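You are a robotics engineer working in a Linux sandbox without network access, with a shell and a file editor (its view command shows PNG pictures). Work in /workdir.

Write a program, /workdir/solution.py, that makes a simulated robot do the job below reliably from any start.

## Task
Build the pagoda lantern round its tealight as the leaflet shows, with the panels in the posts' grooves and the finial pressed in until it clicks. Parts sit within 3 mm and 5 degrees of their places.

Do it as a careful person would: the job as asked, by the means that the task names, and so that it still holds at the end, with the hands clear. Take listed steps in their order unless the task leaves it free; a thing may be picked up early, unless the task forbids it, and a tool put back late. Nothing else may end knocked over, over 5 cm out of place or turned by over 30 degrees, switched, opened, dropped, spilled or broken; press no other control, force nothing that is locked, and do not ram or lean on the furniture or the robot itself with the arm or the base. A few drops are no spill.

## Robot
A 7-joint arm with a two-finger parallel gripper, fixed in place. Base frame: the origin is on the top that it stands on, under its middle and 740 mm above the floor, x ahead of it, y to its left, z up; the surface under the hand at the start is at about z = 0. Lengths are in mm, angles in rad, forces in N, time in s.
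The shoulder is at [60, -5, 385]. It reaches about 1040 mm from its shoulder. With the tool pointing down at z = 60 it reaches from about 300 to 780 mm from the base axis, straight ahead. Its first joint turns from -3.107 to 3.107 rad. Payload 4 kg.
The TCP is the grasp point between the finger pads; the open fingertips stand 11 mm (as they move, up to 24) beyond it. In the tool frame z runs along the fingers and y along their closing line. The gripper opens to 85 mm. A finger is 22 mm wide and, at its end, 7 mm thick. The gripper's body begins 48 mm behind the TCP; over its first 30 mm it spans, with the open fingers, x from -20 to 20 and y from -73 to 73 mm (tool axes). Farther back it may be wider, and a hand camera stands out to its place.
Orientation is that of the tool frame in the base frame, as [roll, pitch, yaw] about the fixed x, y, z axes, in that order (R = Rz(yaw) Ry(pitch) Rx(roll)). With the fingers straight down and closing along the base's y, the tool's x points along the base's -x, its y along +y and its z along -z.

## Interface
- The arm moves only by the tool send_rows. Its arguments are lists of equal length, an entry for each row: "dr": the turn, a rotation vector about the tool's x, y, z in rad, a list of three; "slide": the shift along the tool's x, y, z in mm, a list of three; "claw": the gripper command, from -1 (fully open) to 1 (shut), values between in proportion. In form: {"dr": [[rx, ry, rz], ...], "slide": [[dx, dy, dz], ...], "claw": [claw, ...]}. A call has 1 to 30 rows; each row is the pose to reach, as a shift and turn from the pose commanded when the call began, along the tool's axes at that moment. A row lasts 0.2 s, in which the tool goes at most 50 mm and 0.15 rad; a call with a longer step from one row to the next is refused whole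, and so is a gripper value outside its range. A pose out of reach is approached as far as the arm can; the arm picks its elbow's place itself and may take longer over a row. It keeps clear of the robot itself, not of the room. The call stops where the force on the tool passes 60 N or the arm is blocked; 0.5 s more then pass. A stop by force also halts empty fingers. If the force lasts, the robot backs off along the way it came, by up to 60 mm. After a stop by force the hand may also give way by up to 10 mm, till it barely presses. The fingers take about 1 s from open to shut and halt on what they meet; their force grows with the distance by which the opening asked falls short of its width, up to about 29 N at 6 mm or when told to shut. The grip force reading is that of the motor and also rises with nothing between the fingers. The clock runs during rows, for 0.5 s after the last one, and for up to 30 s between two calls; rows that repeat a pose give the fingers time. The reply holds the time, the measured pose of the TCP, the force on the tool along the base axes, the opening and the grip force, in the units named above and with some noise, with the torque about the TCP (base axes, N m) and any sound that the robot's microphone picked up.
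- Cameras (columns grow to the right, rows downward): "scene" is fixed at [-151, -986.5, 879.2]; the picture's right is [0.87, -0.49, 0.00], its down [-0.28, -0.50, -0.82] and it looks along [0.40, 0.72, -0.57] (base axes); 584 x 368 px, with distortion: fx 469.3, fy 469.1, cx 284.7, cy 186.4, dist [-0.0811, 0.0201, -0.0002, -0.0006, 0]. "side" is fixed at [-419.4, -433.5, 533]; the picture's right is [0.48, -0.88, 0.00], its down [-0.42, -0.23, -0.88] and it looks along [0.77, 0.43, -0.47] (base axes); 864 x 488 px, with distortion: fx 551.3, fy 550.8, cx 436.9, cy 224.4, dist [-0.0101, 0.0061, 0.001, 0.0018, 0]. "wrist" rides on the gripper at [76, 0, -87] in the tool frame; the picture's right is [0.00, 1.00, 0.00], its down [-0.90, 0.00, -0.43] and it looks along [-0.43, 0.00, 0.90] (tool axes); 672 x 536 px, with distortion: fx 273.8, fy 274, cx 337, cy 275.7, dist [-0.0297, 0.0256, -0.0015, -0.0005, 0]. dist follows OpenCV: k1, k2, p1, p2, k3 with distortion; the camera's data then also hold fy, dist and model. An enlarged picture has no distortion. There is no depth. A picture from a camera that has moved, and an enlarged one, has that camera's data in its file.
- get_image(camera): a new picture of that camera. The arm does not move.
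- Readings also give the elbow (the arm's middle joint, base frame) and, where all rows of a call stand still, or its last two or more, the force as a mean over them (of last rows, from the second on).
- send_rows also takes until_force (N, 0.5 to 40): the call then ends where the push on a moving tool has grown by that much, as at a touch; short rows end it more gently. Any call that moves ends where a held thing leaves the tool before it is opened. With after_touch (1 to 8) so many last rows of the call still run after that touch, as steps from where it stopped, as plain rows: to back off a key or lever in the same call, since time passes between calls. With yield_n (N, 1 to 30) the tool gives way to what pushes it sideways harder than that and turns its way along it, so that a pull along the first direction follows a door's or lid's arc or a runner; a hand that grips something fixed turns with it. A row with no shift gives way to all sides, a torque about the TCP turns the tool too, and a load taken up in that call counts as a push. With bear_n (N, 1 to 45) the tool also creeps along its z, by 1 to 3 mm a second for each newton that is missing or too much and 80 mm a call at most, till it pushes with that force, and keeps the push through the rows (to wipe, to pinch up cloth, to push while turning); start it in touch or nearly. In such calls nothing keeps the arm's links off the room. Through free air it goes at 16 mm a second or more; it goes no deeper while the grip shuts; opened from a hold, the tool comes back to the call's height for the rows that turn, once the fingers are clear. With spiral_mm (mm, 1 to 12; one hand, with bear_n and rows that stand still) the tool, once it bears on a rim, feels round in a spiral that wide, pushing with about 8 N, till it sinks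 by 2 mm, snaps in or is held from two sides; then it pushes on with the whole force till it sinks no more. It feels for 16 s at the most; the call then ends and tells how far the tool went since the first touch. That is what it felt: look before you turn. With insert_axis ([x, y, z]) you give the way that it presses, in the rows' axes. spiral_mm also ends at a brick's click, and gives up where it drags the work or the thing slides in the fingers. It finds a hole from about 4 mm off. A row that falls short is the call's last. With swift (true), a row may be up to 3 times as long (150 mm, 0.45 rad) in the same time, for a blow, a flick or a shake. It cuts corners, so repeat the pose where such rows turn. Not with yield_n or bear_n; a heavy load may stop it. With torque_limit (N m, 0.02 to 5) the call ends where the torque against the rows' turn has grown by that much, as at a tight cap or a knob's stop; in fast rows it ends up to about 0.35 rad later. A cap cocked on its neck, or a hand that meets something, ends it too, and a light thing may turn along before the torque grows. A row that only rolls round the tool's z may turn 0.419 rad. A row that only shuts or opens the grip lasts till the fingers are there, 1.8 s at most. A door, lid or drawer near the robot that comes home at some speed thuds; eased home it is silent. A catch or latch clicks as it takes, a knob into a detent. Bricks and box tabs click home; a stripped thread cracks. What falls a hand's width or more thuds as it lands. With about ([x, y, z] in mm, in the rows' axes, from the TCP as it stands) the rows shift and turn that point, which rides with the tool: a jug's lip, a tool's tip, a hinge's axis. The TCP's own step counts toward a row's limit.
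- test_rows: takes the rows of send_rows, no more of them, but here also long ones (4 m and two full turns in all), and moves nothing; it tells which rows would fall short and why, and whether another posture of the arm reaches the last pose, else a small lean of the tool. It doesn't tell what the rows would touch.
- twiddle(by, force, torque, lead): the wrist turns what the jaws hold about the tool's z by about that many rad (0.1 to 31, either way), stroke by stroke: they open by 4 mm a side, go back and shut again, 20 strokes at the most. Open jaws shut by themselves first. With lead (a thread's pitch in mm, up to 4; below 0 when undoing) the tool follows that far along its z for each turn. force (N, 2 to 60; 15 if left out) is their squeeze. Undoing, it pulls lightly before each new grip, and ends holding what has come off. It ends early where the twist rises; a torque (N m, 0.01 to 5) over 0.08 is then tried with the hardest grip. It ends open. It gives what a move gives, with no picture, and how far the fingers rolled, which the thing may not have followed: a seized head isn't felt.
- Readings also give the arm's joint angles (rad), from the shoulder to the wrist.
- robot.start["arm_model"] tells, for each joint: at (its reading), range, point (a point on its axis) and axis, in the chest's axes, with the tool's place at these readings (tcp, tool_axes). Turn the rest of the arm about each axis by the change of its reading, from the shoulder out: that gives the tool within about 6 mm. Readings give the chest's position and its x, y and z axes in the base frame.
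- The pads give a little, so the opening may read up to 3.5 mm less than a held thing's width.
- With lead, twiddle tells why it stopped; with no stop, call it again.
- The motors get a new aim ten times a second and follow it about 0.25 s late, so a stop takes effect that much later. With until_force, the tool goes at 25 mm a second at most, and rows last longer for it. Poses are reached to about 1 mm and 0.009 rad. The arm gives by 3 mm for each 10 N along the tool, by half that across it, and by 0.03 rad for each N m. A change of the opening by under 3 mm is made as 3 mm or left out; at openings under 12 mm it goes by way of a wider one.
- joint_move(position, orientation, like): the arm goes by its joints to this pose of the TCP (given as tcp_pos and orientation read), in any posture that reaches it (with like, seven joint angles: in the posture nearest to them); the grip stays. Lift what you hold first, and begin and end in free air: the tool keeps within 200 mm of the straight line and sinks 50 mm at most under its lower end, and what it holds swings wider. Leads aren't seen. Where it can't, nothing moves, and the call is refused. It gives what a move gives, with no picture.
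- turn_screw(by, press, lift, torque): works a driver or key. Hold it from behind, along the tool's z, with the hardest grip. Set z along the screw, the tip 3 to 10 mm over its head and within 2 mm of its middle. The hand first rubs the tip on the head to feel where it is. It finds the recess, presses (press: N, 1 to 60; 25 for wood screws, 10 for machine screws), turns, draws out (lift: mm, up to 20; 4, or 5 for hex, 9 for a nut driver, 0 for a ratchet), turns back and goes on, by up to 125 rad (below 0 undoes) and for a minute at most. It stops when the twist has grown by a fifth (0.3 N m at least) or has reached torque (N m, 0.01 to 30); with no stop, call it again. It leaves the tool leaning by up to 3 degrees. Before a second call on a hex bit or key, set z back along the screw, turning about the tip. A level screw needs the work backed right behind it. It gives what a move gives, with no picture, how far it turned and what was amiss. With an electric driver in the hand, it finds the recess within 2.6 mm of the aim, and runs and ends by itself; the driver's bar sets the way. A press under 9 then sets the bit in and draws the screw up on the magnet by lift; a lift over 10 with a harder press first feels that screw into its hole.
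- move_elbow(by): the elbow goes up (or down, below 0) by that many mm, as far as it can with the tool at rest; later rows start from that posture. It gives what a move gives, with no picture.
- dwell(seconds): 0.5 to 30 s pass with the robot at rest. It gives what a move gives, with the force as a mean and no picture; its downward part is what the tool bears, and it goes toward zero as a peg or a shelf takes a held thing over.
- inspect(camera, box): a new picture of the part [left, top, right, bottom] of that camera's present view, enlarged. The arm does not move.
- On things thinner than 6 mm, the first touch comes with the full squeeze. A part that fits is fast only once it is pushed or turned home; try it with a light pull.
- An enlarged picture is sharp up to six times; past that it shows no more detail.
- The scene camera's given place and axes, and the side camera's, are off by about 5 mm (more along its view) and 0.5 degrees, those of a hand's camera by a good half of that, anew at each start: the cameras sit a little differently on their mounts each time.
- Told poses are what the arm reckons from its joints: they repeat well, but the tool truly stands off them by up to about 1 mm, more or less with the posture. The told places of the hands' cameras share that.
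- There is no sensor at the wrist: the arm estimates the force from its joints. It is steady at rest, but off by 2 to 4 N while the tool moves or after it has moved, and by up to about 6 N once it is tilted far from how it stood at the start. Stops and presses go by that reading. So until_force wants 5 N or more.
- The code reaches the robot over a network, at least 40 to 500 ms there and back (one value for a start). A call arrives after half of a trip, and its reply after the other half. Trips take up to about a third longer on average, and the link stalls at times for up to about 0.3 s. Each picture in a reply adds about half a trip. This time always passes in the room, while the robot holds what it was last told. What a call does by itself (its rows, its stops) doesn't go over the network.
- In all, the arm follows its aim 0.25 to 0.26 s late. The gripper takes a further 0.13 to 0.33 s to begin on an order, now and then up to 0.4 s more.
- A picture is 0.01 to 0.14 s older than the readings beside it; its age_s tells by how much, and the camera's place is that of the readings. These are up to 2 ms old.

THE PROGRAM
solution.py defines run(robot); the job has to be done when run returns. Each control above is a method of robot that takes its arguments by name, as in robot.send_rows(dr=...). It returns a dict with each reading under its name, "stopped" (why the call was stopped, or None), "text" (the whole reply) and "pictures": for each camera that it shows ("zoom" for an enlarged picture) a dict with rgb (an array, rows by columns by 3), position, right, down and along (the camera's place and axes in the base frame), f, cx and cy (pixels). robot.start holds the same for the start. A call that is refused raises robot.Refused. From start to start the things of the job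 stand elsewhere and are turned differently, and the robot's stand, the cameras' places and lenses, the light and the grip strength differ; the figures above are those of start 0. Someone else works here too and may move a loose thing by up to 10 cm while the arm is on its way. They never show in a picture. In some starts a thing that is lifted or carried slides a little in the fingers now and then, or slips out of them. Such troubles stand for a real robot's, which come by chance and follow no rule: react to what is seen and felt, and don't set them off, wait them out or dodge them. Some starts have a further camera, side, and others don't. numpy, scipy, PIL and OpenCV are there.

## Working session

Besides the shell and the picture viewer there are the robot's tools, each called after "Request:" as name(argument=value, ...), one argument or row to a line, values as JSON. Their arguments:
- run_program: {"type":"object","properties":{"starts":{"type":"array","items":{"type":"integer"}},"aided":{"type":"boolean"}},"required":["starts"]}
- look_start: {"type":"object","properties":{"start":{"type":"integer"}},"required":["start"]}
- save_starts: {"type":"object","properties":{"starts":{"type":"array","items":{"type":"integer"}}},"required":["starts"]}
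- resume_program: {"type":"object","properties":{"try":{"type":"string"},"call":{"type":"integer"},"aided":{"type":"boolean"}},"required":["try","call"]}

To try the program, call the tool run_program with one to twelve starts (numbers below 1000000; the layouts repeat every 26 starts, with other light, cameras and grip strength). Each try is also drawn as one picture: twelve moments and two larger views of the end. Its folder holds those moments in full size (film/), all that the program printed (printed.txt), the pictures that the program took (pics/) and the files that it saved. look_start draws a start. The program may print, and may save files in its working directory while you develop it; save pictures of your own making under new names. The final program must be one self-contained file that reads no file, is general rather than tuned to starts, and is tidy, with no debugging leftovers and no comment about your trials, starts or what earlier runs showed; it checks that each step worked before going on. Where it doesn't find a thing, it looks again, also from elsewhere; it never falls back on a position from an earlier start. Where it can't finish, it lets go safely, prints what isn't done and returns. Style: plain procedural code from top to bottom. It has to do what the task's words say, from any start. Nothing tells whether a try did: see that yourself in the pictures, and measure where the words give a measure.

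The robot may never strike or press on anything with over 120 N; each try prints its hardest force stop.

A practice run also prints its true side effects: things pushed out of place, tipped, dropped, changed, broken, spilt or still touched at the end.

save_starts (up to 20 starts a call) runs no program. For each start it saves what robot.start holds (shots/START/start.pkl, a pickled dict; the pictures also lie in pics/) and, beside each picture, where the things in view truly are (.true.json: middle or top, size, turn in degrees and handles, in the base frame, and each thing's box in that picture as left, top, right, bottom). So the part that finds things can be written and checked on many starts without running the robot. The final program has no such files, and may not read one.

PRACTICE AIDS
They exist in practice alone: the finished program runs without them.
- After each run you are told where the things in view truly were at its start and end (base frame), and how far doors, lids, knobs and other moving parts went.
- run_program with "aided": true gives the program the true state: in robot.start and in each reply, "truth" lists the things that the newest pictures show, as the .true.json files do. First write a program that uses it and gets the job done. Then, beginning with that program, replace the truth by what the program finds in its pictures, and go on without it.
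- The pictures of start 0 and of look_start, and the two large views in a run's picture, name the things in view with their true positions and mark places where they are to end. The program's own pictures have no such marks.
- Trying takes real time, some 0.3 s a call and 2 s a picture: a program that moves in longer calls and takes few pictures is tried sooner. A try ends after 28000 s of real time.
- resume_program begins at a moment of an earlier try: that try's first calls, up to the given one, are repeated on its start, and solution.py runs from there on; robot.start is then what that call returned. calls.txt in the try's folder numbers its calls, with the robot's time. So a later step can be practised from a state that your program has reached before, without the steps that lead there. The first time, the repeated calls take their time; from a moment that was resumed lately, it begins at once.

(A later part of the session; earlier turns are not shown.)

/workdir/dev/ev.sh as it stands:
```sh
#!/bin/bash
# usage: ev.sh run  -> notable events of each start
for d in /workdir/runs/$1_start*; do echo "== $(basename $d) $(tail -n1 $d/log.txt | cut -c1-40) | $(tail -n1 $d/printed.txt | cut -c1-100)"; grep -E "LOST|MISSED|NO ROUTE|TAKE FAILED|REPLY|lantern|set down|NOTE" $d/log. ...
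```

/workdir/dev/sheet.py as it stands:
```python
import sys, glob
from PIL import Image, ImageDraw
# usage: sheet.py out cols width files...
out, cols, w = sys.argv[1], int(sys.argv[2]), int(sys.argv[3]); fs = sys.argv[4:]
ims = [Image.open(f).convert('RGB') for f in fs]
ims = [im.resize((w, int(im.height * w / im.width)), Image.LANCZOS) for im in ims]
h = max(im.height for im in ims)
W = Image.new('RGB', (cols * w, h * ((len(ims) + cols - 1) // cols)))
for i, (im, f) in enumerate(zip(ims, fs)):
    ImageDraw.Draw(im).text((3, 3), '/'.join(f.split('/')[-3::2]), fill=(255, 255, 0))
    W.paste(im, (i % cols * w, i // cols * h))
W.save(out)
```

Request:
run_program(
  starts=[200,205,168,219,161,171,172,160,163,188,157,158],
)

```text
start 200: the program ran to its end; ended at 1189 s after 469 calls; force stops 0; side effects: none; picture: runs/058_start200/film.png
truly, at the start (base frame, mm): lantern plinth middle [358.0, -9.0, 12.0], turned 88.0 degrees; battery tealight middle [416.0, -126.0, 17.0], turned -18.0 degrees; grooved post middle [345.0, 351.0, 66.0], turned -90.0 degrees; fretwork panel middle [185.0, 336.0, 57.0], turned -90.0 degrees; grooved post middle [345.0, 297.0, 66.0], turned -90.0 degrees; fretwork panel middle [185.0, 224.0, 57.0], turned -90.0 degrees; grooved post middle [345.0, 243.0, 66.0], turned -90.0 degrees; fretwork panel middle [265.0, 336.0, 57.0], turned -90.0 degrees; grooved post middle [345.0, 189.0, 66.0], turned -90.0 degrees; fretwork panel middle [265.0, 224.0, 57.0], turned -90.0 degrees; large roof middle [118.0, -244.0, 27.0], turned -93.0 degrees; upper storey middle [530.0, -296.0, 25.0], turned -82.0 degrees; small roof middle [259.0, -507.0, 23.0], turned 31.0 degrees; brass finial middle [273.0, -168.0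, 10.0], turned -122.0 degrees
truly, at the end (base frame, mm): lantern plinth middle [358.0, -9.0, 12.0], turned 88.0 degrees; grooved post middle [401.0, -55.0, 66.0], turned 88.0 degrees; fretwork panel middle [357.0, -53.0, 73.0], turned 178.0 degrees; grooved post middle [313.0, -52.0, 66.0], turned 88.0 degrees; fretwork panel middle [315.0, -8.0, 73.0], turned 88.0 degrees; grooved post middle [316.0, 36.0, 66.0], turned 88.0 degrees; fretwork panel middle [361.0, 35.0, 73.0], turned 178.0 degrees; grooved post middle [404.0, 33.0, 66.0], turned -3.0 degrees; fretwork panel middle [403.0, -11.0, 73.0], turned -92.0 degrees; large roof middle [358.0, -10.0, 144.0], turned -2.0 degrees; upper storey middle [359.0, -10.0, 187.0], turned 88.0 degrees; small roof middle [358.0, -10.0, 228.0], turned 87.0 degrees; brass finial middle [358.0, -10.0, 264.0], turned 101.0 degrees
The post has slid in the fingers.
The panel has slid in the fingers.
The upper storey has slipped out of the fingers.
The upper storey has slid in the fingers.
The lantern is built and the finial clicked.

start 205: the program ran to its end; ended at 1220 s after 529 calls; force stops 0; side effects: none; picture: runs/058_start205/film.png
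truly, at the start (base frame, mm): lantern plinth middle [376.0, -138.0, 12.0], turned -147.0 degrees; battery tealight middle [226.0, -119.0, 17.0], turned -31.0 degrees; grooved post middle [570.0, -351.0, 66.0], turned 135.0 degrees; fretwork panel middle [672.0, -227.0, 57.0], turned 135.0 degrees; grooved post middle [532.0, -313.0, 66.0], turned 135.0 degrees; fretwork panel middle [593.0, -148.0, 57.0], turned 135.0 degrees; grooved post middle [494.0, -274.0, 66.0], turned 135.0 degrees; fretwork panel middle [616.0, -284.0, 57.0], turned 135.0 degrees; grooved post middle [455.0, -236.0, 66.0], turned 135.0 degrees; fretwork panel middle [537.0, -204.0, 57.0], turned 135.0 degrees; large roof middle [306.0, 148.0, 27.0], turned 145.0 degrees; upper storey middle [-4.0, 308.0, 25.0], turned 73.0 degrees; small roof middle [158.0, 376.0, 23.0], turned 105.0 degrees; brass finial middle [142.0, 64.0, 10.0], turned 81.0 degrees
truly, at the end (base frame, mm): lantern plinth middle [377.0, -138.0, 12.0], turned -147.0 degrees; battery tealight middle [377.0, -138.0, 35.0], turned 69.0 degrees; grooved post middle [364.0, -199.0, 66.0], turned -147.0 degrees; fretwork panel middle [401.0, -174.0, 73.0], turned -147.0 degrees; grooved post middle [389.0, -77.0, 66.0], turned 122.0 degrees; fretwork panel middle [340.0, -162.0, 73.0], turned 123.0 degrees; grooved post middle [438.0, -150.0, 66.0], turned 123.0 degrees; fretwork panel middle [414.0, -114.0, 73.0], turned 124.0 degrees; grooved post middle [316.0, -125.0, 66.0], turned 124.0 degrees; fretwork panel middle [352.0, -100.0, 73.0], turned -147.0 degrees; large roof middle [377.0, -138.0, 144.0], turned -56.0 degrees; upper storey middle [377.0, -138.0, 187.0], turned -56.0 degrees; small roof middle [377.0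, -138.0, 228.0], turned -57.0 degrees; brass finial middle [377.0, -138.0, 264.0], turned 63.0 degrees
The post has slid in the fingers.
The panel has slipped out of the fingers.
The panel has slid in the fingers.
The upper storey is not seen where it was.
The upper storey has slipped out of the fingers.
The upper storey has slid in the fingers.
The lantern is built and the finial clicked.

start 168: the program ran to its end; ended at 907 s after 384 calls; force stops 0; side effects: none; picture: runs/058_start168/film.png
truly, at the start (base frame, mm): lantern plinth middle [416.0, 178.0, 12.0], turned -15.0 degrees; battery tealight middle [542.0, -58.0, 17.0], turned -145.0 degrees; grooved post middle [345.0, 551.0, 66.0], turned -90.0 degrees; fretwork panel middle [185.0, 536.0, 57.0], turned -90.0 degrees; grooved post middle [345.0, 497.0, 66.0], turned -90.0 degrees; fretwork panel middle [185.0, 424.0, 57.0], turned -90.0 degrees; grooved post middle [345.0, 443.0, 66.0], turned -90.0 degrees; fretwork panel middle [265.0, 536.0, 57.0], turned -90.0 degrees; grooved post middle [345.0, 389.0, 66.0], turned -90.0 degrees; fretwork panel middle [265.0, 424.0, 57.0], turned -90.0 degrees; large roof middle [209.0, -107.0, 27.0], turned -98.0 degrees; upper storey middle [141.0, 154.0, 25.0], turned -84.0 degrees; small roof middle [136.0, -285.0, 23.0], turned 115.0 degrees; brass finial middle [423.0, -237.0, 10.0], turned -25.0 degrees; leaflet middle [532.0, 548.0, 133.0], turned -95.0 degrees
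truly, at the end (base frame, mm): lantern plinth middle [416.0, 178.0, 12.0], turned -15.0 degrees; battery tealight middle [416.0, 178.0, 35.0], turned -115.0 degrees; grooved post middle [470.0, 210.0, 66.0], turned 166.0 degrees; fretwork panel middle [428.0, 221.0, 73.0], turned 165.0 degrees; grooved post middle [447.0, 124.0, 66.0], turned 165.0 degrees; fretwork panel middle [459.0, 167.0, 73.0], turned -105.0 degrees; grooved post middle [362.0, 147.0, 66.0], turned 75.0 degrees; fretwork panel middle [373.0, 190.0, 73.0], turned -105.0 degrees; grooved post middle [385.0, 232.0, 66.0], turned 165.0 degrees; fretwork panel middle [405.0, 135.0, 73.0], turned 165.0 degrees; large roof middle [416.0, 178.0, 144.0], turned -105.0 degrees; upper storey middle [416.0, 178.0, 187.0], turned -105.0 degrees; small roof middle [416.0, 178.0, 228.0], turned 165.0 degrees; brass finial middle [416.0, 178.0, 264.0], turned -74.0 degrees
The panel has slid in the fingers.
The panel has slid in the fingers.
The lantern is built and the finial clicked.

start 219: the program ran to its end; ended at 1073 s after 474 calls; force stops 0; side effects: none; picture: runs/058_start219/film.png
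truly, at the start (base frame, mm): lantern plinth middle [39.0, 294.0, 12.0], turned 49.0 degrees; battery tealight middle [258.0, 230.0, 17.0], turned 2.0 degrees; grooved post middle [245.0, 601.0, 66.0], turned -90.0 degrees; fretwork panel middle [85.0, 586.0, 57.0], turned -90.0 degrees; grooved post middle [245.0, 547.0, 66.0], turned -90.0 degrees; fretwork panel middle [85.0, 474.0, 57.0], turned -90.0 degrees; grooved post middle [245.0, 493.0, 66.0], turned -90.0 degrees; fretwork panel middle [165.0, 586.0, 57.0], turned -90.0 degrees; grooved post middle [245.0, 439.0, 66.0], turned -90.0 degrees; fretwork panel middle [165.0, 474.0, 57.0], turned -90.0 degrees; large roof middle [408.0, 87.0, 27.0], turned -93.0 degrees; upper storey middle [159.0, 107.0, 25.0], turned -177.0 degrees; small roof middle [65.0, -270.0, 23.0], turned -112.0 degrees; brass finial middle [243.0, 186.0, 10.0], turned 142.0 degrees
truly, at the end (base frame, mm): lantern plinth middle [33.0, 331.0, 12.0], turned 49.0 degrees; battery tealight middle [33.0, 331.0, 35.0], turned 52.0 degrees; grooved post middle [29.0, 393.0, 66.0], turned -41.0 degrees; fretwork panel middle [4.0, 297.0, 73.0], turned -40.0 degrees; grooved post middle [38.0, 269.0, 66.0], turned -41.0 degrees; fretwork panel middle [62.0, 365.0, 73.0], turned -41.0 degrees; grooved post middle [95.0, 336.0, 66.0], turned -41.0 degrees; fretwork panel middle [67.0, 302.0, 73.0], turned -130.0 degrees; grooved post middle [-29.0, 326.0, 66.0], turned -130.0 degrees; fretwork panel middle [-1.0, 360.0, 73.0], turned -131.0 degrees; large roof middle [34.0, 331.0, 144.0], turned -41.0 degrees; upper storey middle [34.0, 330.0, 187.0], turned -131.0 degrees; small roof middle [34.0, 329.0, 228.0], turned 49.0 degrees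; brass finial middle [34.0, 329.0, 264.0], turned 18.0 degrees; leaflet middle [490.0, 423.0, 133.0], turned -92.0 degrees
The lantern is built and the finial clicked.

start 161: the program ran to its end; ended at 1106 s after 440 calls; force stops 0; side effects: none; picture: runs/058_start161/film.png
truly, at the start (base frame, mm): lantern plinth middle [396.0, 25.0, 12.0], turned 116.0 degrees; battery tealight middle [180.0, 53.0, 17.0], turned -168.0 degrees; grooved post middle [570.0, -351.0, 66.0], turned 135.0 degrees; fretwork panel middle [672.0, -227.0, 57.0], turned 135.0 degrees; grooved post middle [532.0, -313.0, 66.0], turned 135.0 degrees; fretwork panel middle [593.0, -148.0, 57.0], turned 135.0 degrees; grooved post middle [494.0, -274.0, 66.0], turned 135.0 degrees; fretwork panel middle [616.0, -284.0, 57.0], turned 135.0 degrees; grooved post middle [455.0, -236.0, 66.0], turned 135.0 degrees; fretwork panel middle [537.0, -204.0, 57.0], turned 135.0 degrees; large roof middle [231.0, 231.0, 27.0], turned 127.0 degrees; small roof middle [23.0, 331.0, 23.0], turned -25.0 degrees; brass finial middle [280.0, 102.0, 10.0], turned 128.0 degrees; leaflet middle [423.0, -499.0, 133.0], turned 132.0 degrees
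truly, at the end (base frame, mm): lantern plinth middle [396.0, 25.0, 12.0], turned 116.0 degrees; battery tealight middle [396.0, 25.0, 35.0], turned 173.0 degrees; grooved post middle [417.0, 84.0, 66.0], turned -154.0 degrees; fretwork panel middle [436.0, 44.0, 73.0], turned 116.0 degrees; grooved post middle [337.0, 45.0, 66.0], turned -155.0 degrees; fretwork panel middle [415.0, -15.0, 73.0], turned -154.0 degrees; grooved post middle [455.0, 4.0, 66.0], turned -154.0 degrees; fretwork panel middle [376.0, 64.0, 73.0], turned -154.0 degrees; grooved post middle [376.0, -34.0, 66.0], turned -154.0 degrees; fretwork panel middle [356.0, 6.0, 73.0], turned 116.0 degrees; large roof middle [396.0, 26.0, 144.0], turned -154.0 degrees; upper storey middle [397.0, 26.0, 187.0], turned -154.0 degrees; small roof middle [397.0, 26.0, 228.0], turned -64.0 degrees; brass finial middle [397.0, 26.0, 264.0], turned -77.0 degrees
The lantern is built and the finial clicked.

start 171: the program ran to its end; ended at 1073 s after 432 calls; force stops 0; side effects: none; picture: runs/058_start171/film.png
truly, at the start (base frame, mm): lantern plinth middle [356.0, 182.0, 12.0], turned -46.0 degrees; battery tealight middle [137.0, 176.0, 17.0], turned -94.0 degrees; grooved post middle [345.0, 551.0, 66.0], turned -90.0 degrees; fretwork panel middle [185.0, 536.0, 57.0], turned -90.0 degrees; grooved post middle [345.0, 497.0, 66.0], turned -90.0 degrees; fretwork panel middle [185.0, 424.0, 57.0], turned -90.0 degrees; grooved post middle [345.0, 443.0, 66.0], turned -90.0 degrees; fretwork panel middle [265.0, 536.0, 57.0], turned -90.0 degrees; grooved post middle [345.0, 389.0, 66.0], turned -90.0 degrees; fretwork panel middle [265.0, 424.0, 57.0], turned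 -90.0 degrees; large roof middle [223.0, -125.0, 27.0], turned -89.0 degrees; upper storey middle [211.0, 18.0, 25.0], turned -43.0 degrees; small roof middle [159.0, -329.0, 23.0], turned -114.0 degrees; brass finial middle [334.0, -286.0, 10.0], turned 112.0 degrees; leaflet middle [614.0, 449.0, 133.0], turned -91.0 degrees
truly, at the end (base frame, mm): lantern plinth middle [357.0, 182.0, 12.0], turned -46.0 degrees; battery tealight middle [357.0, 182.0, 35.0], turned 41.0 degrees; grooved post middle [419.0, 181.0, 66.0], turned -136.0 degrees; fretwork panel middle [326.0, 214.0, 73.0], turned -136.0 degrees; grooved post middle [358.0, 244.0, 66.0], turned -136.0 degrees; fretwork panel middle [388.0, 212.0, 73.0], turned 134.0 degrees; grooved post middle [356.0, 120.0, 66.0], turned -136.0 degrees; fretwork panel middle [388.0, 150.0, 73.0], turned -136.0 degrees; grooved post middle [294.0, 183.0, 66.0], turned -136.0 degrees; fretwork panel middle [326.0, 151.0, 73.0], turned 134.0 degrees; large roof middle [357.0, 182.0, 144.0], turned -46.0 degrees; upper storey middle [357.0, 183.0, 187.0], turned 44.0 degrees; small roof middle [358.0, 182.0, 228.0], turned 44.0 degrees; brass finial middle [358.0, 182.0, 264.0], turned 148.0 degrees
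The panel has slid in the fingers.
The panel has slid in the fingers.
The upper storey has slid in the fingers.
The lantern is built and the finial clicked.

start 172: the program ran to its end; ended at 1103 s after 500 calls; force stops 0; side effects: none; picture: runs/058_start172/film.png
truly, at the start (base frame, mm): lantern plinth middle [238.0, 196.0, 12.0], turned -155.0 degrees; battery tealight middle [290.0, -141.0, 17.0], turned 40.0 degrees; grooved post middle [669.0, 252.0, 66.0], turned -135.0 degrees; fretwork panel middle [545.0, 354.0, 57.0], turned -135.0 degrees; grooved post middle [631.0, 214.0, 66.0], turned -135.0 degrees; fretwork panel middle [466.0, 275.0, 57.0], turned -135.0 degrees; grooved post middle [593.0, 175.0, 66.0], turned -135.0 degrees; fretwork panel middle [602.0, 298.0, 57.0], turned -135.0 degrees; grooved post middle [554.0, 137.0, 66.0], turned -135.0 degrees; fretwork panel middle [523.0, 218.0, 57.0], turned -135.0 degrees; large roof middle [443.0, 35.0, 27.0], turned 154.0 degrees; upper storey middle [148.0, -156.0, 25.0], turned -17.0 degrees; small roof middle [-2.0, -280.0, 23.0], turned -161.0 degrees; brass finial middle [265.0, -270.0, 10.0], turned -135.0 degrees
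truly, at the end (base frame, mm): lantern plinth middle [238.0, 196.0, 12.0], turned -155.0 degrees; battery tealight middle [238.0, 195.0, 35.0], turned 110.0 degrees; grooved post middle [179.0, 218.0, 66.0], turned 115.0 degrees; fretwork panel middle [220.0, 236.0, 73.0], turned -155.0 degrees; grooved post middle [216.0, 137.0, 66.0], turned 115.0 degrees; fretwork panel middle [256.0, 156.0, 73.0], turned -155.0 degrees; grooved post middle [260.0, 254.0, 66.0], turned -155.0 degrees; fretwork panel middle [197.0, 177.0, 73.0], turned -65.0 degrees; grooved post middle [296.0, 174.0, 66.0], turned -156.0 degrees; fretwork panel middle [278.0, 215.0, 73.0], turned -65.0 degrees; large roof middle [237.0, 195.0, 144.0], turned -155.0 degrees; upper storey middle [238.0, 195.0, 187.0], turned 24.0 degrees; small roof middle [238.0, 194.0, 228.0], turned -65.0 degrees; brass finial middle [238.0, 194.0, 264.0], turned -5.0 degrees
The panel has slipped out of the fingers.
The large roof has slid in the fingers.
The small roof has slid in the fingers.
The finial has slipped out of the fingers.
The lantern is built and the finial clicked.

start 160: the program ran to its end; ended at 1133 s after 430 calls; force stops 0; side effects: none; picture: runs/058_start160/film.png
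truly, at the start (base frame, mm): lantern plinth middle [327.0, 166.0, 12.0], turned -65.0 degrees; battery tealight middle [521.0, 95.0, 17.0], turned -8.0 degrees; grooved post middle [345.0, 651.0, 66.0], turned -90.0 degrees; fretwork panel middle [185.0, 636.0, 57.0], turned -90.0 degrees; grooved post middle [345.0, 597.0, 66.0], turned -90.0 degrees; fretwork panel middle [185.0, 524.0, 57.0], turned -90.0 degrees; grooved post middle [345.0, 543.0, 66.0], turned -90.0 degrees; fretwork panel middle [265.0, 636.0, 57.0], turned -90.0 degrees; grooved post middle [345.0, 489.0, 66.0], turned -90.0 degrees; fretwork panel middle [265.0, 524.0, 57.0], turned -90.0 degrees; large roof middle [223.0, -38.0, 27.0], turned -97.0 degrees; upper storey middle [378.0, -273.0, 25.0], turned 156.0 degrees; small roof middle [172.0, -236.0, 23.0], turned -105.0 degrees; brass finial middle [410.0, -165.0, 10.0], turned -43.0 degrees; leaflet middle [486.0, 591.0, 133.0], turned -89.0 degrees
truly, at the end (base frame, mm): lantern plinth middle [327.0, 166.0, 12.0], turned -65.0 degrees; battery tealight middle [326.0, 166.0, 35.0], turned -5.0 degrees; grooved post middle [305.0, 108.0, 66.0], turned 115.0 degrees; fretwork panel middle [367.0, 185.0, 73.0], turned -65.0 degrees; grooved post middle [268.0, 188.0, 66.0], turned 115.0 degrees; fretwork panel middle [346.0, 126.0, 73.0], turned -155.0 degrees; grooved post middle [348.0, 225.0, 66.0], turned 115.0 degrees; fretwork panel middle [286.0, 148.0, 73.0], turned -65.0 degrees; grooved post middle [385.0, 145.0, 66.0], turned 115.0 degrees; fretwork panel middle [309.0, 206.0, 73.0], turned -155.0 degrees; large roof middle [327.0, 166.0, 144.0], turned -66.0 degrees; upper storey middle [327.0, 166.0, 187.0],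 turned 114.0 degrees; small roof middle [327.0, 167.0, 228.0], turned 24.0 degrees; brass finial middle [327.0, 167.0, 264.0], turned -104.0 degrees
The post has slid in the fingers.
The post has slid in the fingers.
The post has slid in the fingers.
The panel has slid in the fingers.
The panel has slid in the fingers.
The lantern is built and the finial clicked.

start 163: the program ran to its end; ended at 930 s after 413 calls; force stops 0; side effects: none; picture: runs/058_start163/film.png
truly, at the start (base frame, mm): lantern plinth middle [320.0, 136.0, 12.0], turned -164.0 degrees; battery tealight middle [537.0, -82.0, 17.0], turned 12.0 degrees; grooved post middle [345.0, 451.0, 66.0], turned -90.0 degrees; fretwork panel middle [185.0, 436.0, 57.0], turned -90.0 degrees; grooved post middle [345.0, 397.0, 66.0], turned -90.0 degrees; fretwork panel middle [185.0, 324.0, 57.0], turned -90.0 degrees; grooved post middle [345.0, 343.0, 66.0], turned -90.0 degrees; fretwork panel middle [265.0, 436.0, 57.0], turned -90.0 degrees; grooved post middle [345.0, 289.0, 66.0], turned -90.0 degrees; fretwork panel middle [265.0, 324.0, 57.0], turned -90.0 degrees; large roof middle [138.0, -227.0, 27.0], turned -53.0 degrees; upper storey middle [329.0, -170.0, 25.0], turned 64.0 degrees; small roof middle [414.0, -445.0, 23.0], turned -105.0 degrees; brass finial middle [432.0, -93.0, 10.0], turned 16.0 degrees; leaflet middle [551.0, 366.0, 133.0], turned -92.0 degrees
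truly, at the end (base frame, mm): lantern plinth middle [320.0, 136.0, 12.0], turned -164.0 degrees; battery tealight middle [321.0, 137.0, 35.0], turned -84.0 degrees; grooved post middle [290.0, 81.0, 66.0], turned -164.0 degrees; fretwork panel middle [362.0, 148.0, 73.0], turned -74.0 degrees; grooved post middle [350.0, 190.0, 66.0], turned -74.0 degrees; fretwork panel middle [308.0, 179.0, 73.0], turned -164.0 degrees; grooved post middle [375.0, 106.0, 66.0], turned -74.0 degrees; fretwork panel middle [278.0, 124.0, 73.0], turned -73.0 degrees; grooved post middle [266.0, 166.0, 66.0], turned -164.0 degrees; fretwork panel middle [333.0, 94.0, 73.0], turned -164.0 degrees; large roof middle [321.0, 135.0, 144.0], turned 107.0 degrees; upper storey middle [322.0, 136.0, 187.0], turned -163.0 degrees; small roof middle [321.0, 136.0, 228.0], turned -73.0 degrees; brass finial middle [321.0, 136.0, 264.0], turned 91.0 degrees; leaflet middle [551.0, 366.0, 133.0], turned -92.0 degrees
The lantern is built and the finial clicked.

start 188: the program ran to its end; ended at 991 s after 404 calls; force stops 0; side effects: none; picture: runs/058_start188/film.png
truly, at the start (base frame, mm): lantern plinth middle [348.0, 103.0, 12.0], turned 5.0 degrees; battery tealight middle [394.0, -322.0, 17.0], turned -29.0 degrees; grooved post middle [704.0, 216.0, 66.0], turned -135.0 degrees; fretwork panel middle [581.0, 319.0, 57.0], turned -135.0 degrees; grooved post middle [666.0, 178.0, 66.0], turned -135.0 degrees; fretwork panel middle [501.0, 240.0, 57.0], turned -135.0 degrees; grooved post middle [628.0, 140.0, 66.0], turned -135.0 degrees; fretwork panel middle [637.0, 262.0, 57.0], turned -135.0 degrees; grooved post middle [590.0, 102.0, 66.0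], turned -135.0 degrees; fretwork panel middle [558.0, 183.0, 57.0], turned -135.0 degrees; large roof middle [125.0, -218.0, 27.0], turned -127.0 degrees; upper storey middle [251.0, -50.0, 25.0], turned -121.0 degrees; small roof middle [29.0, -402.0, 23.0], turned 55.0 degrees; brass finial middle [243.0, -337.0, 10.0], turned 7.0 degrees
truly, at the end (base frame, mm): lantern plinth middle [348.0, 103.0, 12.0], turned 5.0 degrees; battery tealight middle [349.0, 104.0, 35.0], turned 44.0 degrees; grooved post middle [309.0, 55.0, 66.0], turned 96.0 degrees; fretwork panel middle [343.0, 148.0, 73.0], turned -175.0 degrees; grooved post middle [300.0, 143.0, 66.0], turned -175.0 degrees; fretwork panel middle [352.0, 60.0, 73.0], turned -174.0 degrees; grooved post middle [388.0, 152.0, 66.0], turned -175.0 degrees; fretwork panel middle [305.0, 100.0, 73.0], turned -85.0 degrees; grooved post middle [396.0, 64.0, 66.0], turned -175.0 degrees; fretwork panel middle [392.0, 108.0, 73.0], turned -85.0 degrees; large roof middle [348.0, 104.0, 144.0], turned -84.0 degrees; upper storey middle [349.0, 104.0, 187.0], turned -84.0 degrees; small roof middle [349.0, 105.0, 228.0], turned 96.0 degrees; brass finial middle [349.0, 105.0, 264.0], turned -69.0 degrees
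The lantern is built and the finial clicked.

start 157: the program ran to its end; ended at 953 s after 432 calls; force stops 0; side effects: none; picture: runs/058_start157/film.png
truly, at the start (base frame, mm): lantern plinth middle [183.0, 225.0, 12.0], turned -3.0 degrees; battery tealight middle [311.0, -95.0, 17.0], turned 92.0 degrees; grooved post middle [295.0, 551.0, 66.0], turned -90.0 degrees; fretwork panel middle [135.0, 536.0, 57.0], turned -90.0 degrees; grooved post middle [295.0, 497.0, 66.0], turned -90.0 degrees; fretwork panel middle [135.0, 424.0, 57.0], turned -90.0 degrees; grooved post middle [295.0, 443.0, 66.0], turned -90.0 degrees; fretwork panel middle [215.0, 536.0, 57.0], turned -90.0 degrees; grooved post middle [295.0, 389.0, 66.0], turned -90.0 degrees; fretwork panel middle [215.0, 424.0, 57.0], turned -90.0 degrees; large roof middle [346.0, -306.0, 27.0], turned -178.0 degrees; upper storey middle [241.0, -97.0, 25.0], turned -57.0 degrees; small roof middle [73.0, -261.0, 23.0], turned -121.0 degrees; brass finial middle [251.0, 25.0, 10.0], turned -128.0 degrees; leaflet middle [498.0, 577.0, 133.0], turned -83.0 degrees
truly, at the end (base frame, mm): lantern plinth middle [183.0, 225.0, 12.0], turned -3.0 degrees; battery tealight middle [183.0, 225.0, 35.0], turned 179.0 degrees; grooved post middle [229.0, 266.0, 66.0], turned -92.0 degrees; fretwork panel middle [227.0, 222.0, 73.0], turned -93.0 degrees; grooved post middle [136.0, 183.0, 66.0], turned 87.0 degrees; fretwork panel middle [138.0, 227.0, 73.0], turned -93.0 degrees; grooved post middle [141.0, 271.0, 66.0], turned -94.0 degrees; fretwork panel middle [186.0, 268.0, 73.0], turned 177.0 degrees; grooved post middle [224.0, 178.0, 66.0], turned -93.0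 degrees; fretwork panel middle [181.0, 181.0, 73.0], turned 177.0 degrees; large roof middle [183.0, 225.0, 144.0], turned -93.0 degrees; upper storey middle [183.0, 225.0, 187.0], turned 87.0 degrees; small roof middle [182.0, 225.0, 228.0], turned 87.0 degrees; brass finial middle [182.0, 225.0, 264.0], turned -20.0 degrees
The panel has slid in the fingers.
The lantern is built and the finial clicked.

start 158: the program ran to its end; ended at 1099 s after 401 calls; force stops 0; side effects: none; picture: runs/058_start158/film.png
truly, at the start (base frame, mm): lantern plinth middle [348.0, 153.0, 12.0], turned -79.0 degrees; battery tealight middle [165.0, -152.0, 17.0], turned 157.0 degrees; grooved post middle [704.0, 287.0, 66.0], turned -135.0 degrees; fretwork panel middle [581.0, 390.0, 57.0], turned -135.0 degrees; grooved post middle [666.0, 249.0, 66.0], turned -135.0 degrees; fretwork panel middle [501.0, 310.0, 57.0], turned -135.0 degrees; grooved post middle [628.0, 211.0, 66.0], turned -135.0 degrees; fretwork panel middle [637.0, 333.0, 57.0], turned -135.0 degrees; grooved post middle [590.0, 173.0, 66.0], turned -135.0 degrees; fretwork panel middle [558.0, 254.0, 57.0], turned -135.0 degrees; large roof middle [426.0, -51.0, 27.0], turned 50.0 degrees; upper storey middle [208.0, -428.0, 25.0], turned -38.0 degrees; small roof middle [4.0, -290.0, 23.0], turned -13.0 degrees; brass finial middle [178.0, -368.0, 10.0], turned 174.0 degrees
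truly, at the end (base frame, mm): lantern plinth middle [348.0, 153.0, 12.0], turned -79.0 degrees; grooved post middle [314.0, 101.0, 66.0], turned 101.0 degrees; fretwork panel middle [392.0, 162.0, 73.0], turned -79.0 degrees; grooved post middle [297.0, 188.0, 66.0], turned 101.0 degrees; fretwork panel middle [356.0, 110.0, 73.0], turned -169.0 degrees; grooved post middle [383.0, 205.0, 66.0], turned 101.0 degrees; fretwork panel middle [305.0, 145.0, 73.0], turned -79.0 degrees; grooved post middle [400.0, 118.0, 66.0], turned 101.0 degrees; fretwork panel middle [339.0, 197.0, 73.0], turned -169.0 degrees; large roof middle [349.0, 153.0, 144.0], turned 101.0 degrees; upper storey middle [348.0, 153.0, 187.0], turned 11.0 degrees; small roof middle [349.0, 153.0, 228.0], turned -169.0 degrees; brass finial middle [349.0, 153.0, 264.0], turned -93.0 degrees
The panel has slid in the fingers.
The lantern is built and the finial clicked.
```

```bash
cd /workdir && W=150 dev/ev.sh 058 6 | head -70
```

```text
== 058_start157 [432 953 73] END rss 254 | The lantern is built and the finial clicked.
[269 575 53] REPLY send_rows None {'out of reach, approached as far as the arm can': "row 13 (row 13: the arm would meet the robot's body; short by 4.
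[394 860 70] set down 0.78
== 058_start158 [401 1099 71] END rss 252 | The lantern is built and the finial clicked.
== 058_start160 [430 1133 77] END rss 252 | The lantern is built and the finial clicked.
[144 366 37] MISSED post 15.93 feeling
[169 431 40] MISSED post 15.28 feeling
[214 548 45] MISSED post 15.98 feeling
== 058_start161 [440 1106 83] END rss 252 | The lantern is built and the finial clicked.
[362 907 75] set down -0.15
== 058_start163 [413 930 76] END rss 253 | The lantern is built and the finial clicked.
[387 876 74] MISSED finial 10.2 
[393 886 75] MISSED finial 10.3 
== 058_start168 [384 906 74] END rss 251 | The lantern is built and the finial clicked.
== 058_start171 [432 1072 76] END rss 256 | The lantern is built and the finial clicked.
[365 912 69] MISSED upper storey 10.09 feeling
== 058_start172 [500 1103 85] END rss 279 | The lantern is built and the finial clicked.
[205 439 40] MISSED post 15.62 
[309 680 59] REPLY send_rows stopped in row 10: the held thing left the tool; the commanded pose is now the measured one {}
[309 682 59] LOST panel [604.5 298.7 135.2 179.84 16.1 44.64] true None
[436 958 77] REPLY send_rows stopped in row 7: the held thing left the tool; the commanded pose is now the measured one {'heard': 'thud'}
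[436 960 77] LOST finial [ 263.5 -280.3 246.1 -179.79 11.87 -89.75] true None
[460 1012 82] lantern [238.2 195.37 116.19 -0.19 0.09 114.24] 0.75
== 058_start188 [404 990 74] END rss 255 | The lantern is built and the finial clicked.
[369 898 71] set down 0.13
== 058_start200 [469 1188 97] END rss 293 | The lantern is built and the finial clicked.
[197 476 39] MISSED post 16.03 feeling
[355 882 64] REPLY send_rows stopped in row 5: the held thing left the tool; the commanded pose is now the measured one {}
[355 884 64] LOST upper storey [ 529.9 -295.7 203.8 179.99 0.09 8.15] true None
[381 960 89] lantern [358.72 -9.22 116.4 -0.02 -0.07 87.5 ] 1.0
[401 1014 91] MISSED upper storey -0.31 feeling
== 058_start205 [529 1220 91] END rss 271 | The lantern is built and the finial clicked.
[153 373 38] MISSED post 15.12 feeling
[221 523 47] REPLY send_rows stopped in row 10: the held thing left the tool; the commanded pose is now the measured one {}
[221 525 47] LOST panel [ 671.1 -226.9 137.2 -179.99 -0.47 -45.17] true None
[422 981 79] REPLY send_rows stopped in row 4: the held thing left the tool; the commanded pose is now the measured one {}
[422 983 79] LOST upper storey [ 56.7 288.7 189.7 179.89 0.17 74.55] true None
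[451 1035 84] lantern [ 375.62 -137.35 117.36 -0.07 -0.01 -145.89] 1.0
== 058_start219 [474 1072 76] END rss 255 | The lantern is built and the finial clicked.
[136 282 31] lantern [ 33.05 330.48 -0.14 -0.08 0.01 49.34] 1.0
[435 981 72] set down 0.9
```

```bash
cd /workdir && for d in runs/058_start*; do echo "== $d"; grep -E "SQUARE|strayed" $d/log.txt | sed 's/  */ /g' | cut -c1-110 | head -8; done | head -90
```

```text
== runs/058_start157
[210 441 42] SQUARE [-0.21 -0.19 -1.18] [1.4, 2.5, 0.5]
[240 510 48] SQUARE [-0.29 0.3 -0.52] [1.6, 2.6, 2.0]
[269 578 53] SQUARE [-0.06 0.53 -0.47] [1.7, -0.4, -0.9]
[298 647 59] SQUARE [ 0.38 -0.34 -1.16] [1.7, 3.3, 0.4]
== runs/058_start158
[210 572 42] SQUARE [-0.25 0. -0.16] [2.5, 1.4, -1.3]
[237 649 47] SQUARE [-0.25 -0.69 -1.14] [-1.6, 0.4, -0.4]
[265 728 53] SQUARE [ 0.88 -0.12 -1.28] [-0.8, 0.7, -0.3]
[292 806 58] SQUARE [-0.07 -0.74 -1.24] [1.2, 0.7, 1.0]
== runs/058_start160
[236 610 49] SQUARE [-0.43 -0.04 -1.32] [-0.5, 0.2, 2.8]
[263 689 55] SQUARE [-0.27 -0.1 -0.93] [-1.0, -0.4, 1.7]
[293 773 61] SQUARE [ 0.55 -0.1 -0.12] [-1.8, 0.6, 1.3]
[320 852 66] SQUARE [ 0.33 0.66 -0.01] [-2.1, -0.1, 1.4]
== runs/058_start161
[221 538 49] SQUARE [ 0.83 0.49 -0.18] [0.1, 0.0, 0.5]
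[248 609 54] SQUARE [-0.34 -0.3 0.21] [0.5, -0.7, 0.8]
[275 680 60] SQUARE [ 0.49 0.13 -0.76] [0.7, 0.2, 0.1]
[302 750 65] SQUARE [ 0.52 -0.38 -0.36] [0.9, -0.4, 0.3]
== runs/058_start163
[213 462 43] SQUARE [-0.62 0.49 -0.96] [-1.1, -2.4, 1.1]
[240 528 49] SQUARE [-0.26 -0.25 -0.71] [0.1, -0.7, 0.7]
[267 595 54] SQUARE [0.43 1.03 0.08] [-0.5, -0.7, 1.6]
[294 664 60] SQUARE [ 0.19 -0.02 -0.33] [-0.3, -1.4, 0.7]
== runs/058_start168
[197 456 43] SQUARE [0.22 1.39 3.74] [-0.8, 0.4, 2.5]
[225 526 49] SQUARE [0.49 0.56 4.06] [-0.6, 1.2, 2.1]
[252 594 55] SQUARE [0.33 0.34 2.55] [-1.5, 1.4, 1.5]
[279 664 61] SQUARE [-0.01 -0.17 -1.03] [-0.6, 1.5, 2.8]
== runs/058_start171
[235 567 47] SQUARE [0.19 0.57 4.25] [-2.8, 0.3, 2.6]
[262 641 52] SQUARE [-0.22 0.35 6.85] [-1.2, -1.7, 2.0]
[289 716 57] SQUARE [-0.03 -0.3 -0.16] [-1.3, -1.6, 1.6]
[318 794 63] SQUARE [ 0.53 0.58 -1.42] [-1.7, 0.7, 0.4]
== runs/058_start172
[227 493 44] SQUARE [ 0.39 0.77 -0.82] [0.1, -0.3, 1.6]
[256 560 50] SQUARE [ 0.13 -0.1 4.21] [-0.4, -2.1, 0.7]
[286 632 55] SQUARE [ 0.28 -1.5 -0.55] [-1.3, -0.5, 1.4]
[342 758 65] SQUARE [ 0.14 -0.03 -0.05] [-0.8, -0.1, 2.4]
[464 1021 83] strayed [] 1
== runs/058_start188
[201 468 41] SQUARE [-0.52 0.45 -0.74] [-1.5, 0.0, 0.2]
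[228 541 47] SQUARE [ 0.22 -0.11 -1.04] [1.5, 0.1, 1.5]
[255 613 53] SQUARE [ 0.61 0.44 -0.61] [-0.1, 0.6, -1.8]
[282 686 58] SQUARE [-0.03 0.18 -0.51] [1.4, 1.3, 0.2]
== runs/058_start200
[220 540 43] SQUARE [ 0.2 0.56 -0.94] [-0.4, 0.3, 2.0]
[248 618 48] SQUARE [0.03 0.27 0.72] [0.6, 1.3, 1.1]
[277 696 54] SQUARE [-0.53 -0.73 1.22] [-0.3, 1.0, 2.5]
[310 778 59] SQUARE [ 0.09 -0.03 19.28] [-0.7, -0.1, -0.7]
[384 969 89] strayed [] 1
== runs/058_start205
[251 599 53] SQUARE [ 1.01 -0.74 13.84] [0.5, -0.7, 0.6]
[278 669 58] SQUARE [ 0.22 0.41 -1.09] [1.0, -0.9, 2.0]
[305 736 64] SQUARE [ 0.37 -0.37 3.45] [-0.1, -0.6, 0.5]
[332 804 70] SQUARE [-0.12 0.02 -1.13] [0.6, 0.3, 1.7]
[454 1043 84] strayed [] 1
== runs/058_start219
[260 552 45] SQUARE [-0.71 0.57 -0.69] [-0.2, 0.2, 0.5]
[289 624 51] SQUARE [-0.21 0.53 -1.1 ] [0.0, 0.2, -0.9]
[322 700 56] SQUARE [ 0.24 0.69 -2.29] [-0.4, 1.4, 1.1]
[350 771 61] SQUARE [-0.42 0.52 -1.46] [-0.9, 1.7, 0.4]
```

```bash
cd /workdir && for s in 200 205 171; do echo "== $s"; grep -E "SQUARE|held panel|lowered|placed panel" runs/058_start$s/log.txt | awk '/held panel/{f=1} f' | sed 's/  */ /g' | cut -c1-130 | head -22; done; for r in 054 055 056 057; do echo $r $(cat runs/${r}_start*/log.txt | grep -c "MISSED panel") $(cat runs/${r}_start*/log.txt | grep -c "placed panel"); done
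```

```text
== 200
[217 526 42] held panel [-0.19 0.22 0.61] [-0.15 0.18 -0.05] 0.89 [0.89 0.76 0.72 0.65 0.89]
[220 540 43] SQUARE [ 0.2 0.56 -0.94] [-0.4, 0.3, 2.0]
[227 553 45] held panel [-0.72 -0.04 -0.13] [-0.16 0.2 -0.04] 0.9 [0.91 0.74 0.73 0.7 0.91 0.63 0.64 0.62 0.82 0.9 0.9 0.9 0.9 0.7
[231 570 46] lowered [-0.15 -0.79 -0.09] [-0.27 -0.02 0.07] True [0.7, -0.2, 2.2]
[234 575 46] placed panel [ 0.26 0.07 0.24 -0.24 0.05 0.2 ] 1.0 true None
[245 604 47] held panel [ 1.43 0.2 -0.31] [-0.03 1.02 0.15] 0.94 [0.84 0.85 0.79 0.74 0.94]
[248 618 48] SQUARE [0.03 0.27 0.72] [0.6, 1.3, 1.1]
[255 631 50] held panel [0.29 0.2 0.15] [-0. 0.35 0.07] 0.94 [0.94 0.74 0.74 0.7 0.92 0.42 0.55 0.58 0.62 0.94 0.94 0.94 0.94 0.63
[259 648 51] lowered [-0.2 0.45 0.09] [ 0.09 -0.08 0.01] True [-0.4, 0.4, 1.0]
[262 653 51] placed panel [ 0.25 0.1 0.01 -0.32 -0.14 -0.02] 0.98 true None
[274 681 53] held panel [ 0.69 0.12 -0.51] [-0.17 -0.66 -0.03] 0.91 [0.91 0.91 0.69 0.68 0.91]
[277 696 54] SQUARE [-0.53 -0.73 1.22] [-0.3, 1.0, 2.5]
[284 708 56] held panel [ 1.99 -0.1 0.44] [-0.16 0.08 -0.03] 0.94 [0.94 0.88 0.73 0.69 0.94 0.51 0.52 0.71 0.71 0.94 0.94 0.94 0.9
[288 726 57] lowered [-0.21 0.05 0.56] [ 0.22 -0.05 0.16] True [-0.6, 1.7, 0.6]
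[291 730 57] placed panel [ 0. -0.41 0.42 -0.18 -0.12 0.06] 0.94 true None
[308 767 58] held panel [-0.13 0.01 -8.82] [0.04 0.01 0.47] 0.71 [0.52 0.71 0.7 0.62 0.78]
[310 778 59] SQUARE [ 0.09 -0.03 19.28] [-0.7, -0.1, -0.7]
[319 794 61] held panel [9.61 0.05 0.35] [-0.13 0.29 -0.03] 0.88 [0.57 0.65 0.58 0.55 0.79 0.49 0.38 0.45 0.51 0.64 0.64 0.64 0.88
[323 811 61] lowered [0.04 0.18 0.47] [ 0.08 0.06 -0.15] True [-1.6, 0.6, 1.7]
[326 816 61] placed panel [ 0.2 0.3 -0. 0.07 -0.08 0.27] 0.86 true None
[342 856 63] lowered [-0.51 0.33 0.14] [ 0.07 0.03 -0.1 ] True [0.5, -1.1, -2.5]
[401 1014 91] lowered [ 0.14 -0.22 -0.31] [-0.41 -0.39 0.1 ] True [0.5, -1.0, -0.3]
== 205
[248 587 52] held panel [ 0.92 -0.16 -14.07] [-0.06 -0.21 0.07] 0.98 [0.71 0.95 0.97 0.98 0.86]
[251 599 53] SQUARE [ 1.01 -0.74 13.84] [0.5, -0.7, 0.6]
[258 612 55] held panel [-0.02 -0.07 -0.77] [-0.01 0.39 0.23] 0.98 [0.98 0.98 0.74 0.74 0.98 0.52 0.53 0.62 0.9 0.98 0.98 0.98 0.9
[262 629 56] lowered [-0.35 0.4 -0.43] [-0. 0.05 -0.24] False [-1.1, -1.2, 5.6]
[265 634 56] placed panel [-0.43 0.28 -0.2 -0.08 -0.16 -0.27] 0.95 true None
[275 655 58] held panel [ 0.33 -0.02 -0.11] [-0.07 -0.12 -0.01] 0.82 [0.82 0.63 0.68 0.63 0.87]
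[278 669 58] SQUARE [ 0.22 0.41 -1.09] [1.0, -0.9, 2.0]
[285 681 61] held panel [-0.87 -0.07 -0.45] [ 0.01 0.36 -0.11] 0.84 [0.88 0.88 0.73 0.72 0.89 0.3 0.43 0.49 0.83 0.83 0.84 0.85 0.
[289 698 62] lowered [-0.32 0.13 -0.22] [-0.04 -0.05 0.33] True [0.4, -0.8, 0.8]
[292 702 62] placed panel [-0.38 0.06 -0.35 -0.19 -0.18 0.39] 0.98 true None
[302 723 63] held panel [-0.58 -0.11 0.97] [-0.35 0.32 -0.08] 0.9 [0.9 0.71 0.71 0.64 0.91]
[305 736 64] SQUARE [ 0.37 -0.37 3.45] [-0.1, -0.6, 0.5]
[312 748 67] held panel [-0.88 -0.54 -0.44] [-0.3 0.06 -0.04] 0.9 [0.91 0.91 0.74 0.66 0.91 0.6 0.61 0.61 0.89 0.9 0.9 0.9 0.52 0.
[316 765 68] lowered [-0.25 -0.82 -0.31] [-0.17 0.06 0.15] True [1.0, -1.3, 0.2]
[319 770 68] placed panel [-0.51 0.02 -0.38 -0. -0.09 0.18] 1.0 true None
[329 791 69] held panel [ 0.01 -0.05 0.52] [0.03 0.58 0.12] 0.93 [0.93 0.84 0.83 0.73 0.93]
[332 804 70] SQUARE [-0.12 0.02 -1.13] [0.6, 0.3, 1.7]
[339 816 72] held panel [-1.06 -0.01 0.12] [0.06 0.25 0.08] 0.89 [0.89 0.9 0.7 0.71 0.8 0.42 0.58 0.6 0.89 0.89 0.89 0.89 0.88 0.6
[343 833 73] lowered [ 0.64 -0.08 0.19] [-0.11 -0.23 -0.09] True [0.8, -2.0, 1.8]
[346 837 73] placed panel [-0.49 0.03 -0.1 -0.1 -0.08 -0.15] 0.99 true None
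[362 878 75] lowered [-0.22 0.31 -1.11] [ 0.02 -0.01 -0.1 ] True [0.8, -0.2, -1.8]
[469 1080 85] lowered [ 0.04 0.08 10.92] [-0.17 -0.21 -0.26] True [0.8, -1.3, 1.0]
== 171
[232 554 46] held panel [-0.18 0.06 -3.79] [0.05 0.5 0.08] 1.0 [1. 1. 0.81 0.87 1. ]
[235 567 47] SQUARE [0.19 0.57 4.25] [-2.8, 0.3, 2.6]
[242 580 49] held panel [-0.25 0.13 0.06] [-0. 0.19 0.07] 0.97 [0.98 0.83 0.83 0.78 0.92 0.38 0.53 0.53 0.61 0.97 0.97 0.97 0.74 0
[246 597 49] lowered [-0.86 -0.11 0.17] [-0.21 0.2 -0.02] True [-1.1, -0.9, 1.7]
[249 602 50] placed panel [ 0.11 -0.09 0.24 0.3 -0.14 -0.08] 0.96 true None
[259 628 51] held panel [-0.46 0.12 -5.74] [-0.08 -1.94 0.21] 0.99 [0.81 0.98 0.99 0.65 0.98]
[262 641 52] SQUARE [-0.22 0.35 6.85] [-1.2, -1.7, 2.0]
[269 654 54] held panel [ 0.58 0.01 -0.18] [-0.02 0.47 0.05] 0.99 [0.99 0.86 0.86 0.67 0.99 0.38 0.56 0.56 0.55 0.99 0.99 0.99 0.7
[273 672 55] lowered [0.11 0.09 0.31] [ 0.09 -0.07 -0.38] True [-1.6, -0.2, 1.8]
[276 677 55] placed panel [ 0.03 -0.03 -0.02 0.08 -0.09 -0.23] 1.0 true None
[286 702 57] held panel [-0.77 0.07 0.68] [-0.03 -0.18 -0.02] 1.0 [1. 0.82 0.82 0.72 1. ]
[289 716 57] SQUARE [-0.03 -0.3 -0.16] [-1.3, -1.6, 1.6]
[296 729 60] held panel [-0.58 0.05 0.14] [ 0.01 0.47 -0.02] 0.95 [0.94 0.77 0.77 0.66 0.94 0.63 0.64 0.64 0.64 0.95 0.95 0.95 0.7
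[300 746 61] lowered [-0.14 -0.63 0.47] [ 0.01 0.1 -0.05] True [-2.6, -0.3, 3.4]
[303 751 61] placed panel [-0.11 -0.28 0.3 0.34 -0.15 -0.06] 1.0 true None
[315 780 62] held panel [-0.89 0.13 1.5 ] [-0.17 0.7 0.13] 0.98 [0.98 0.81 0.75 0.68 0.98]
[318 794 63] SQUARE [ 0.53 0.58 -1.42] [-1.7, 0.7, 0.4]
[325 807 65] held panel [-1.7 -0.29 0.03] [-0.29 -0.13 0.2 ] 0.97 [0.96 0.87 0.82 0.62 0.97 0.66 0.66 0.68 0.97 0.97 0.97 0.97 0.7
[329 824 66] lowered [ 0.59 -0.41 0.15] [-0.2 -0.02 -0.03] True [-2.2, 1.3, 2.8]
[332 829 66] placed panel [ 0.1 0.04 -0.11 -0.08 -0.07 -0.07] 1.0 true None
[347 869 68] lowered [-0.02 0.12 0.15] [ 0.02 -0.02 -0.38] True [-1.8, -1.6, -1.5]
[365 912 69] lowered [ 0.14 0.08 10.09] [0.13 0.2 0.05] True [-0.7, -3.0, 2.7]
054 5 48
055 7 49
056 21 50
057 13 50
```

```bash
cd /workdir && cat dev/ends.sh; dev/ends.sh out/e1.png 058; cp -r dev/src dev/src_058; cp solution.py dev/good_058.py
```

```text
#!/bin/bash
# usage: ends.sh out run... : first and last frame of each try
out=$1; shift; files=""
for r in "$@"; do for d in runs/${r}_start*; do files="$files $(ls $d/film/*.png | head -1) $(ls $d/film/*.png | tail -1)"; done; done
python3 dev/sheet.py $out 6 300 $files
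```

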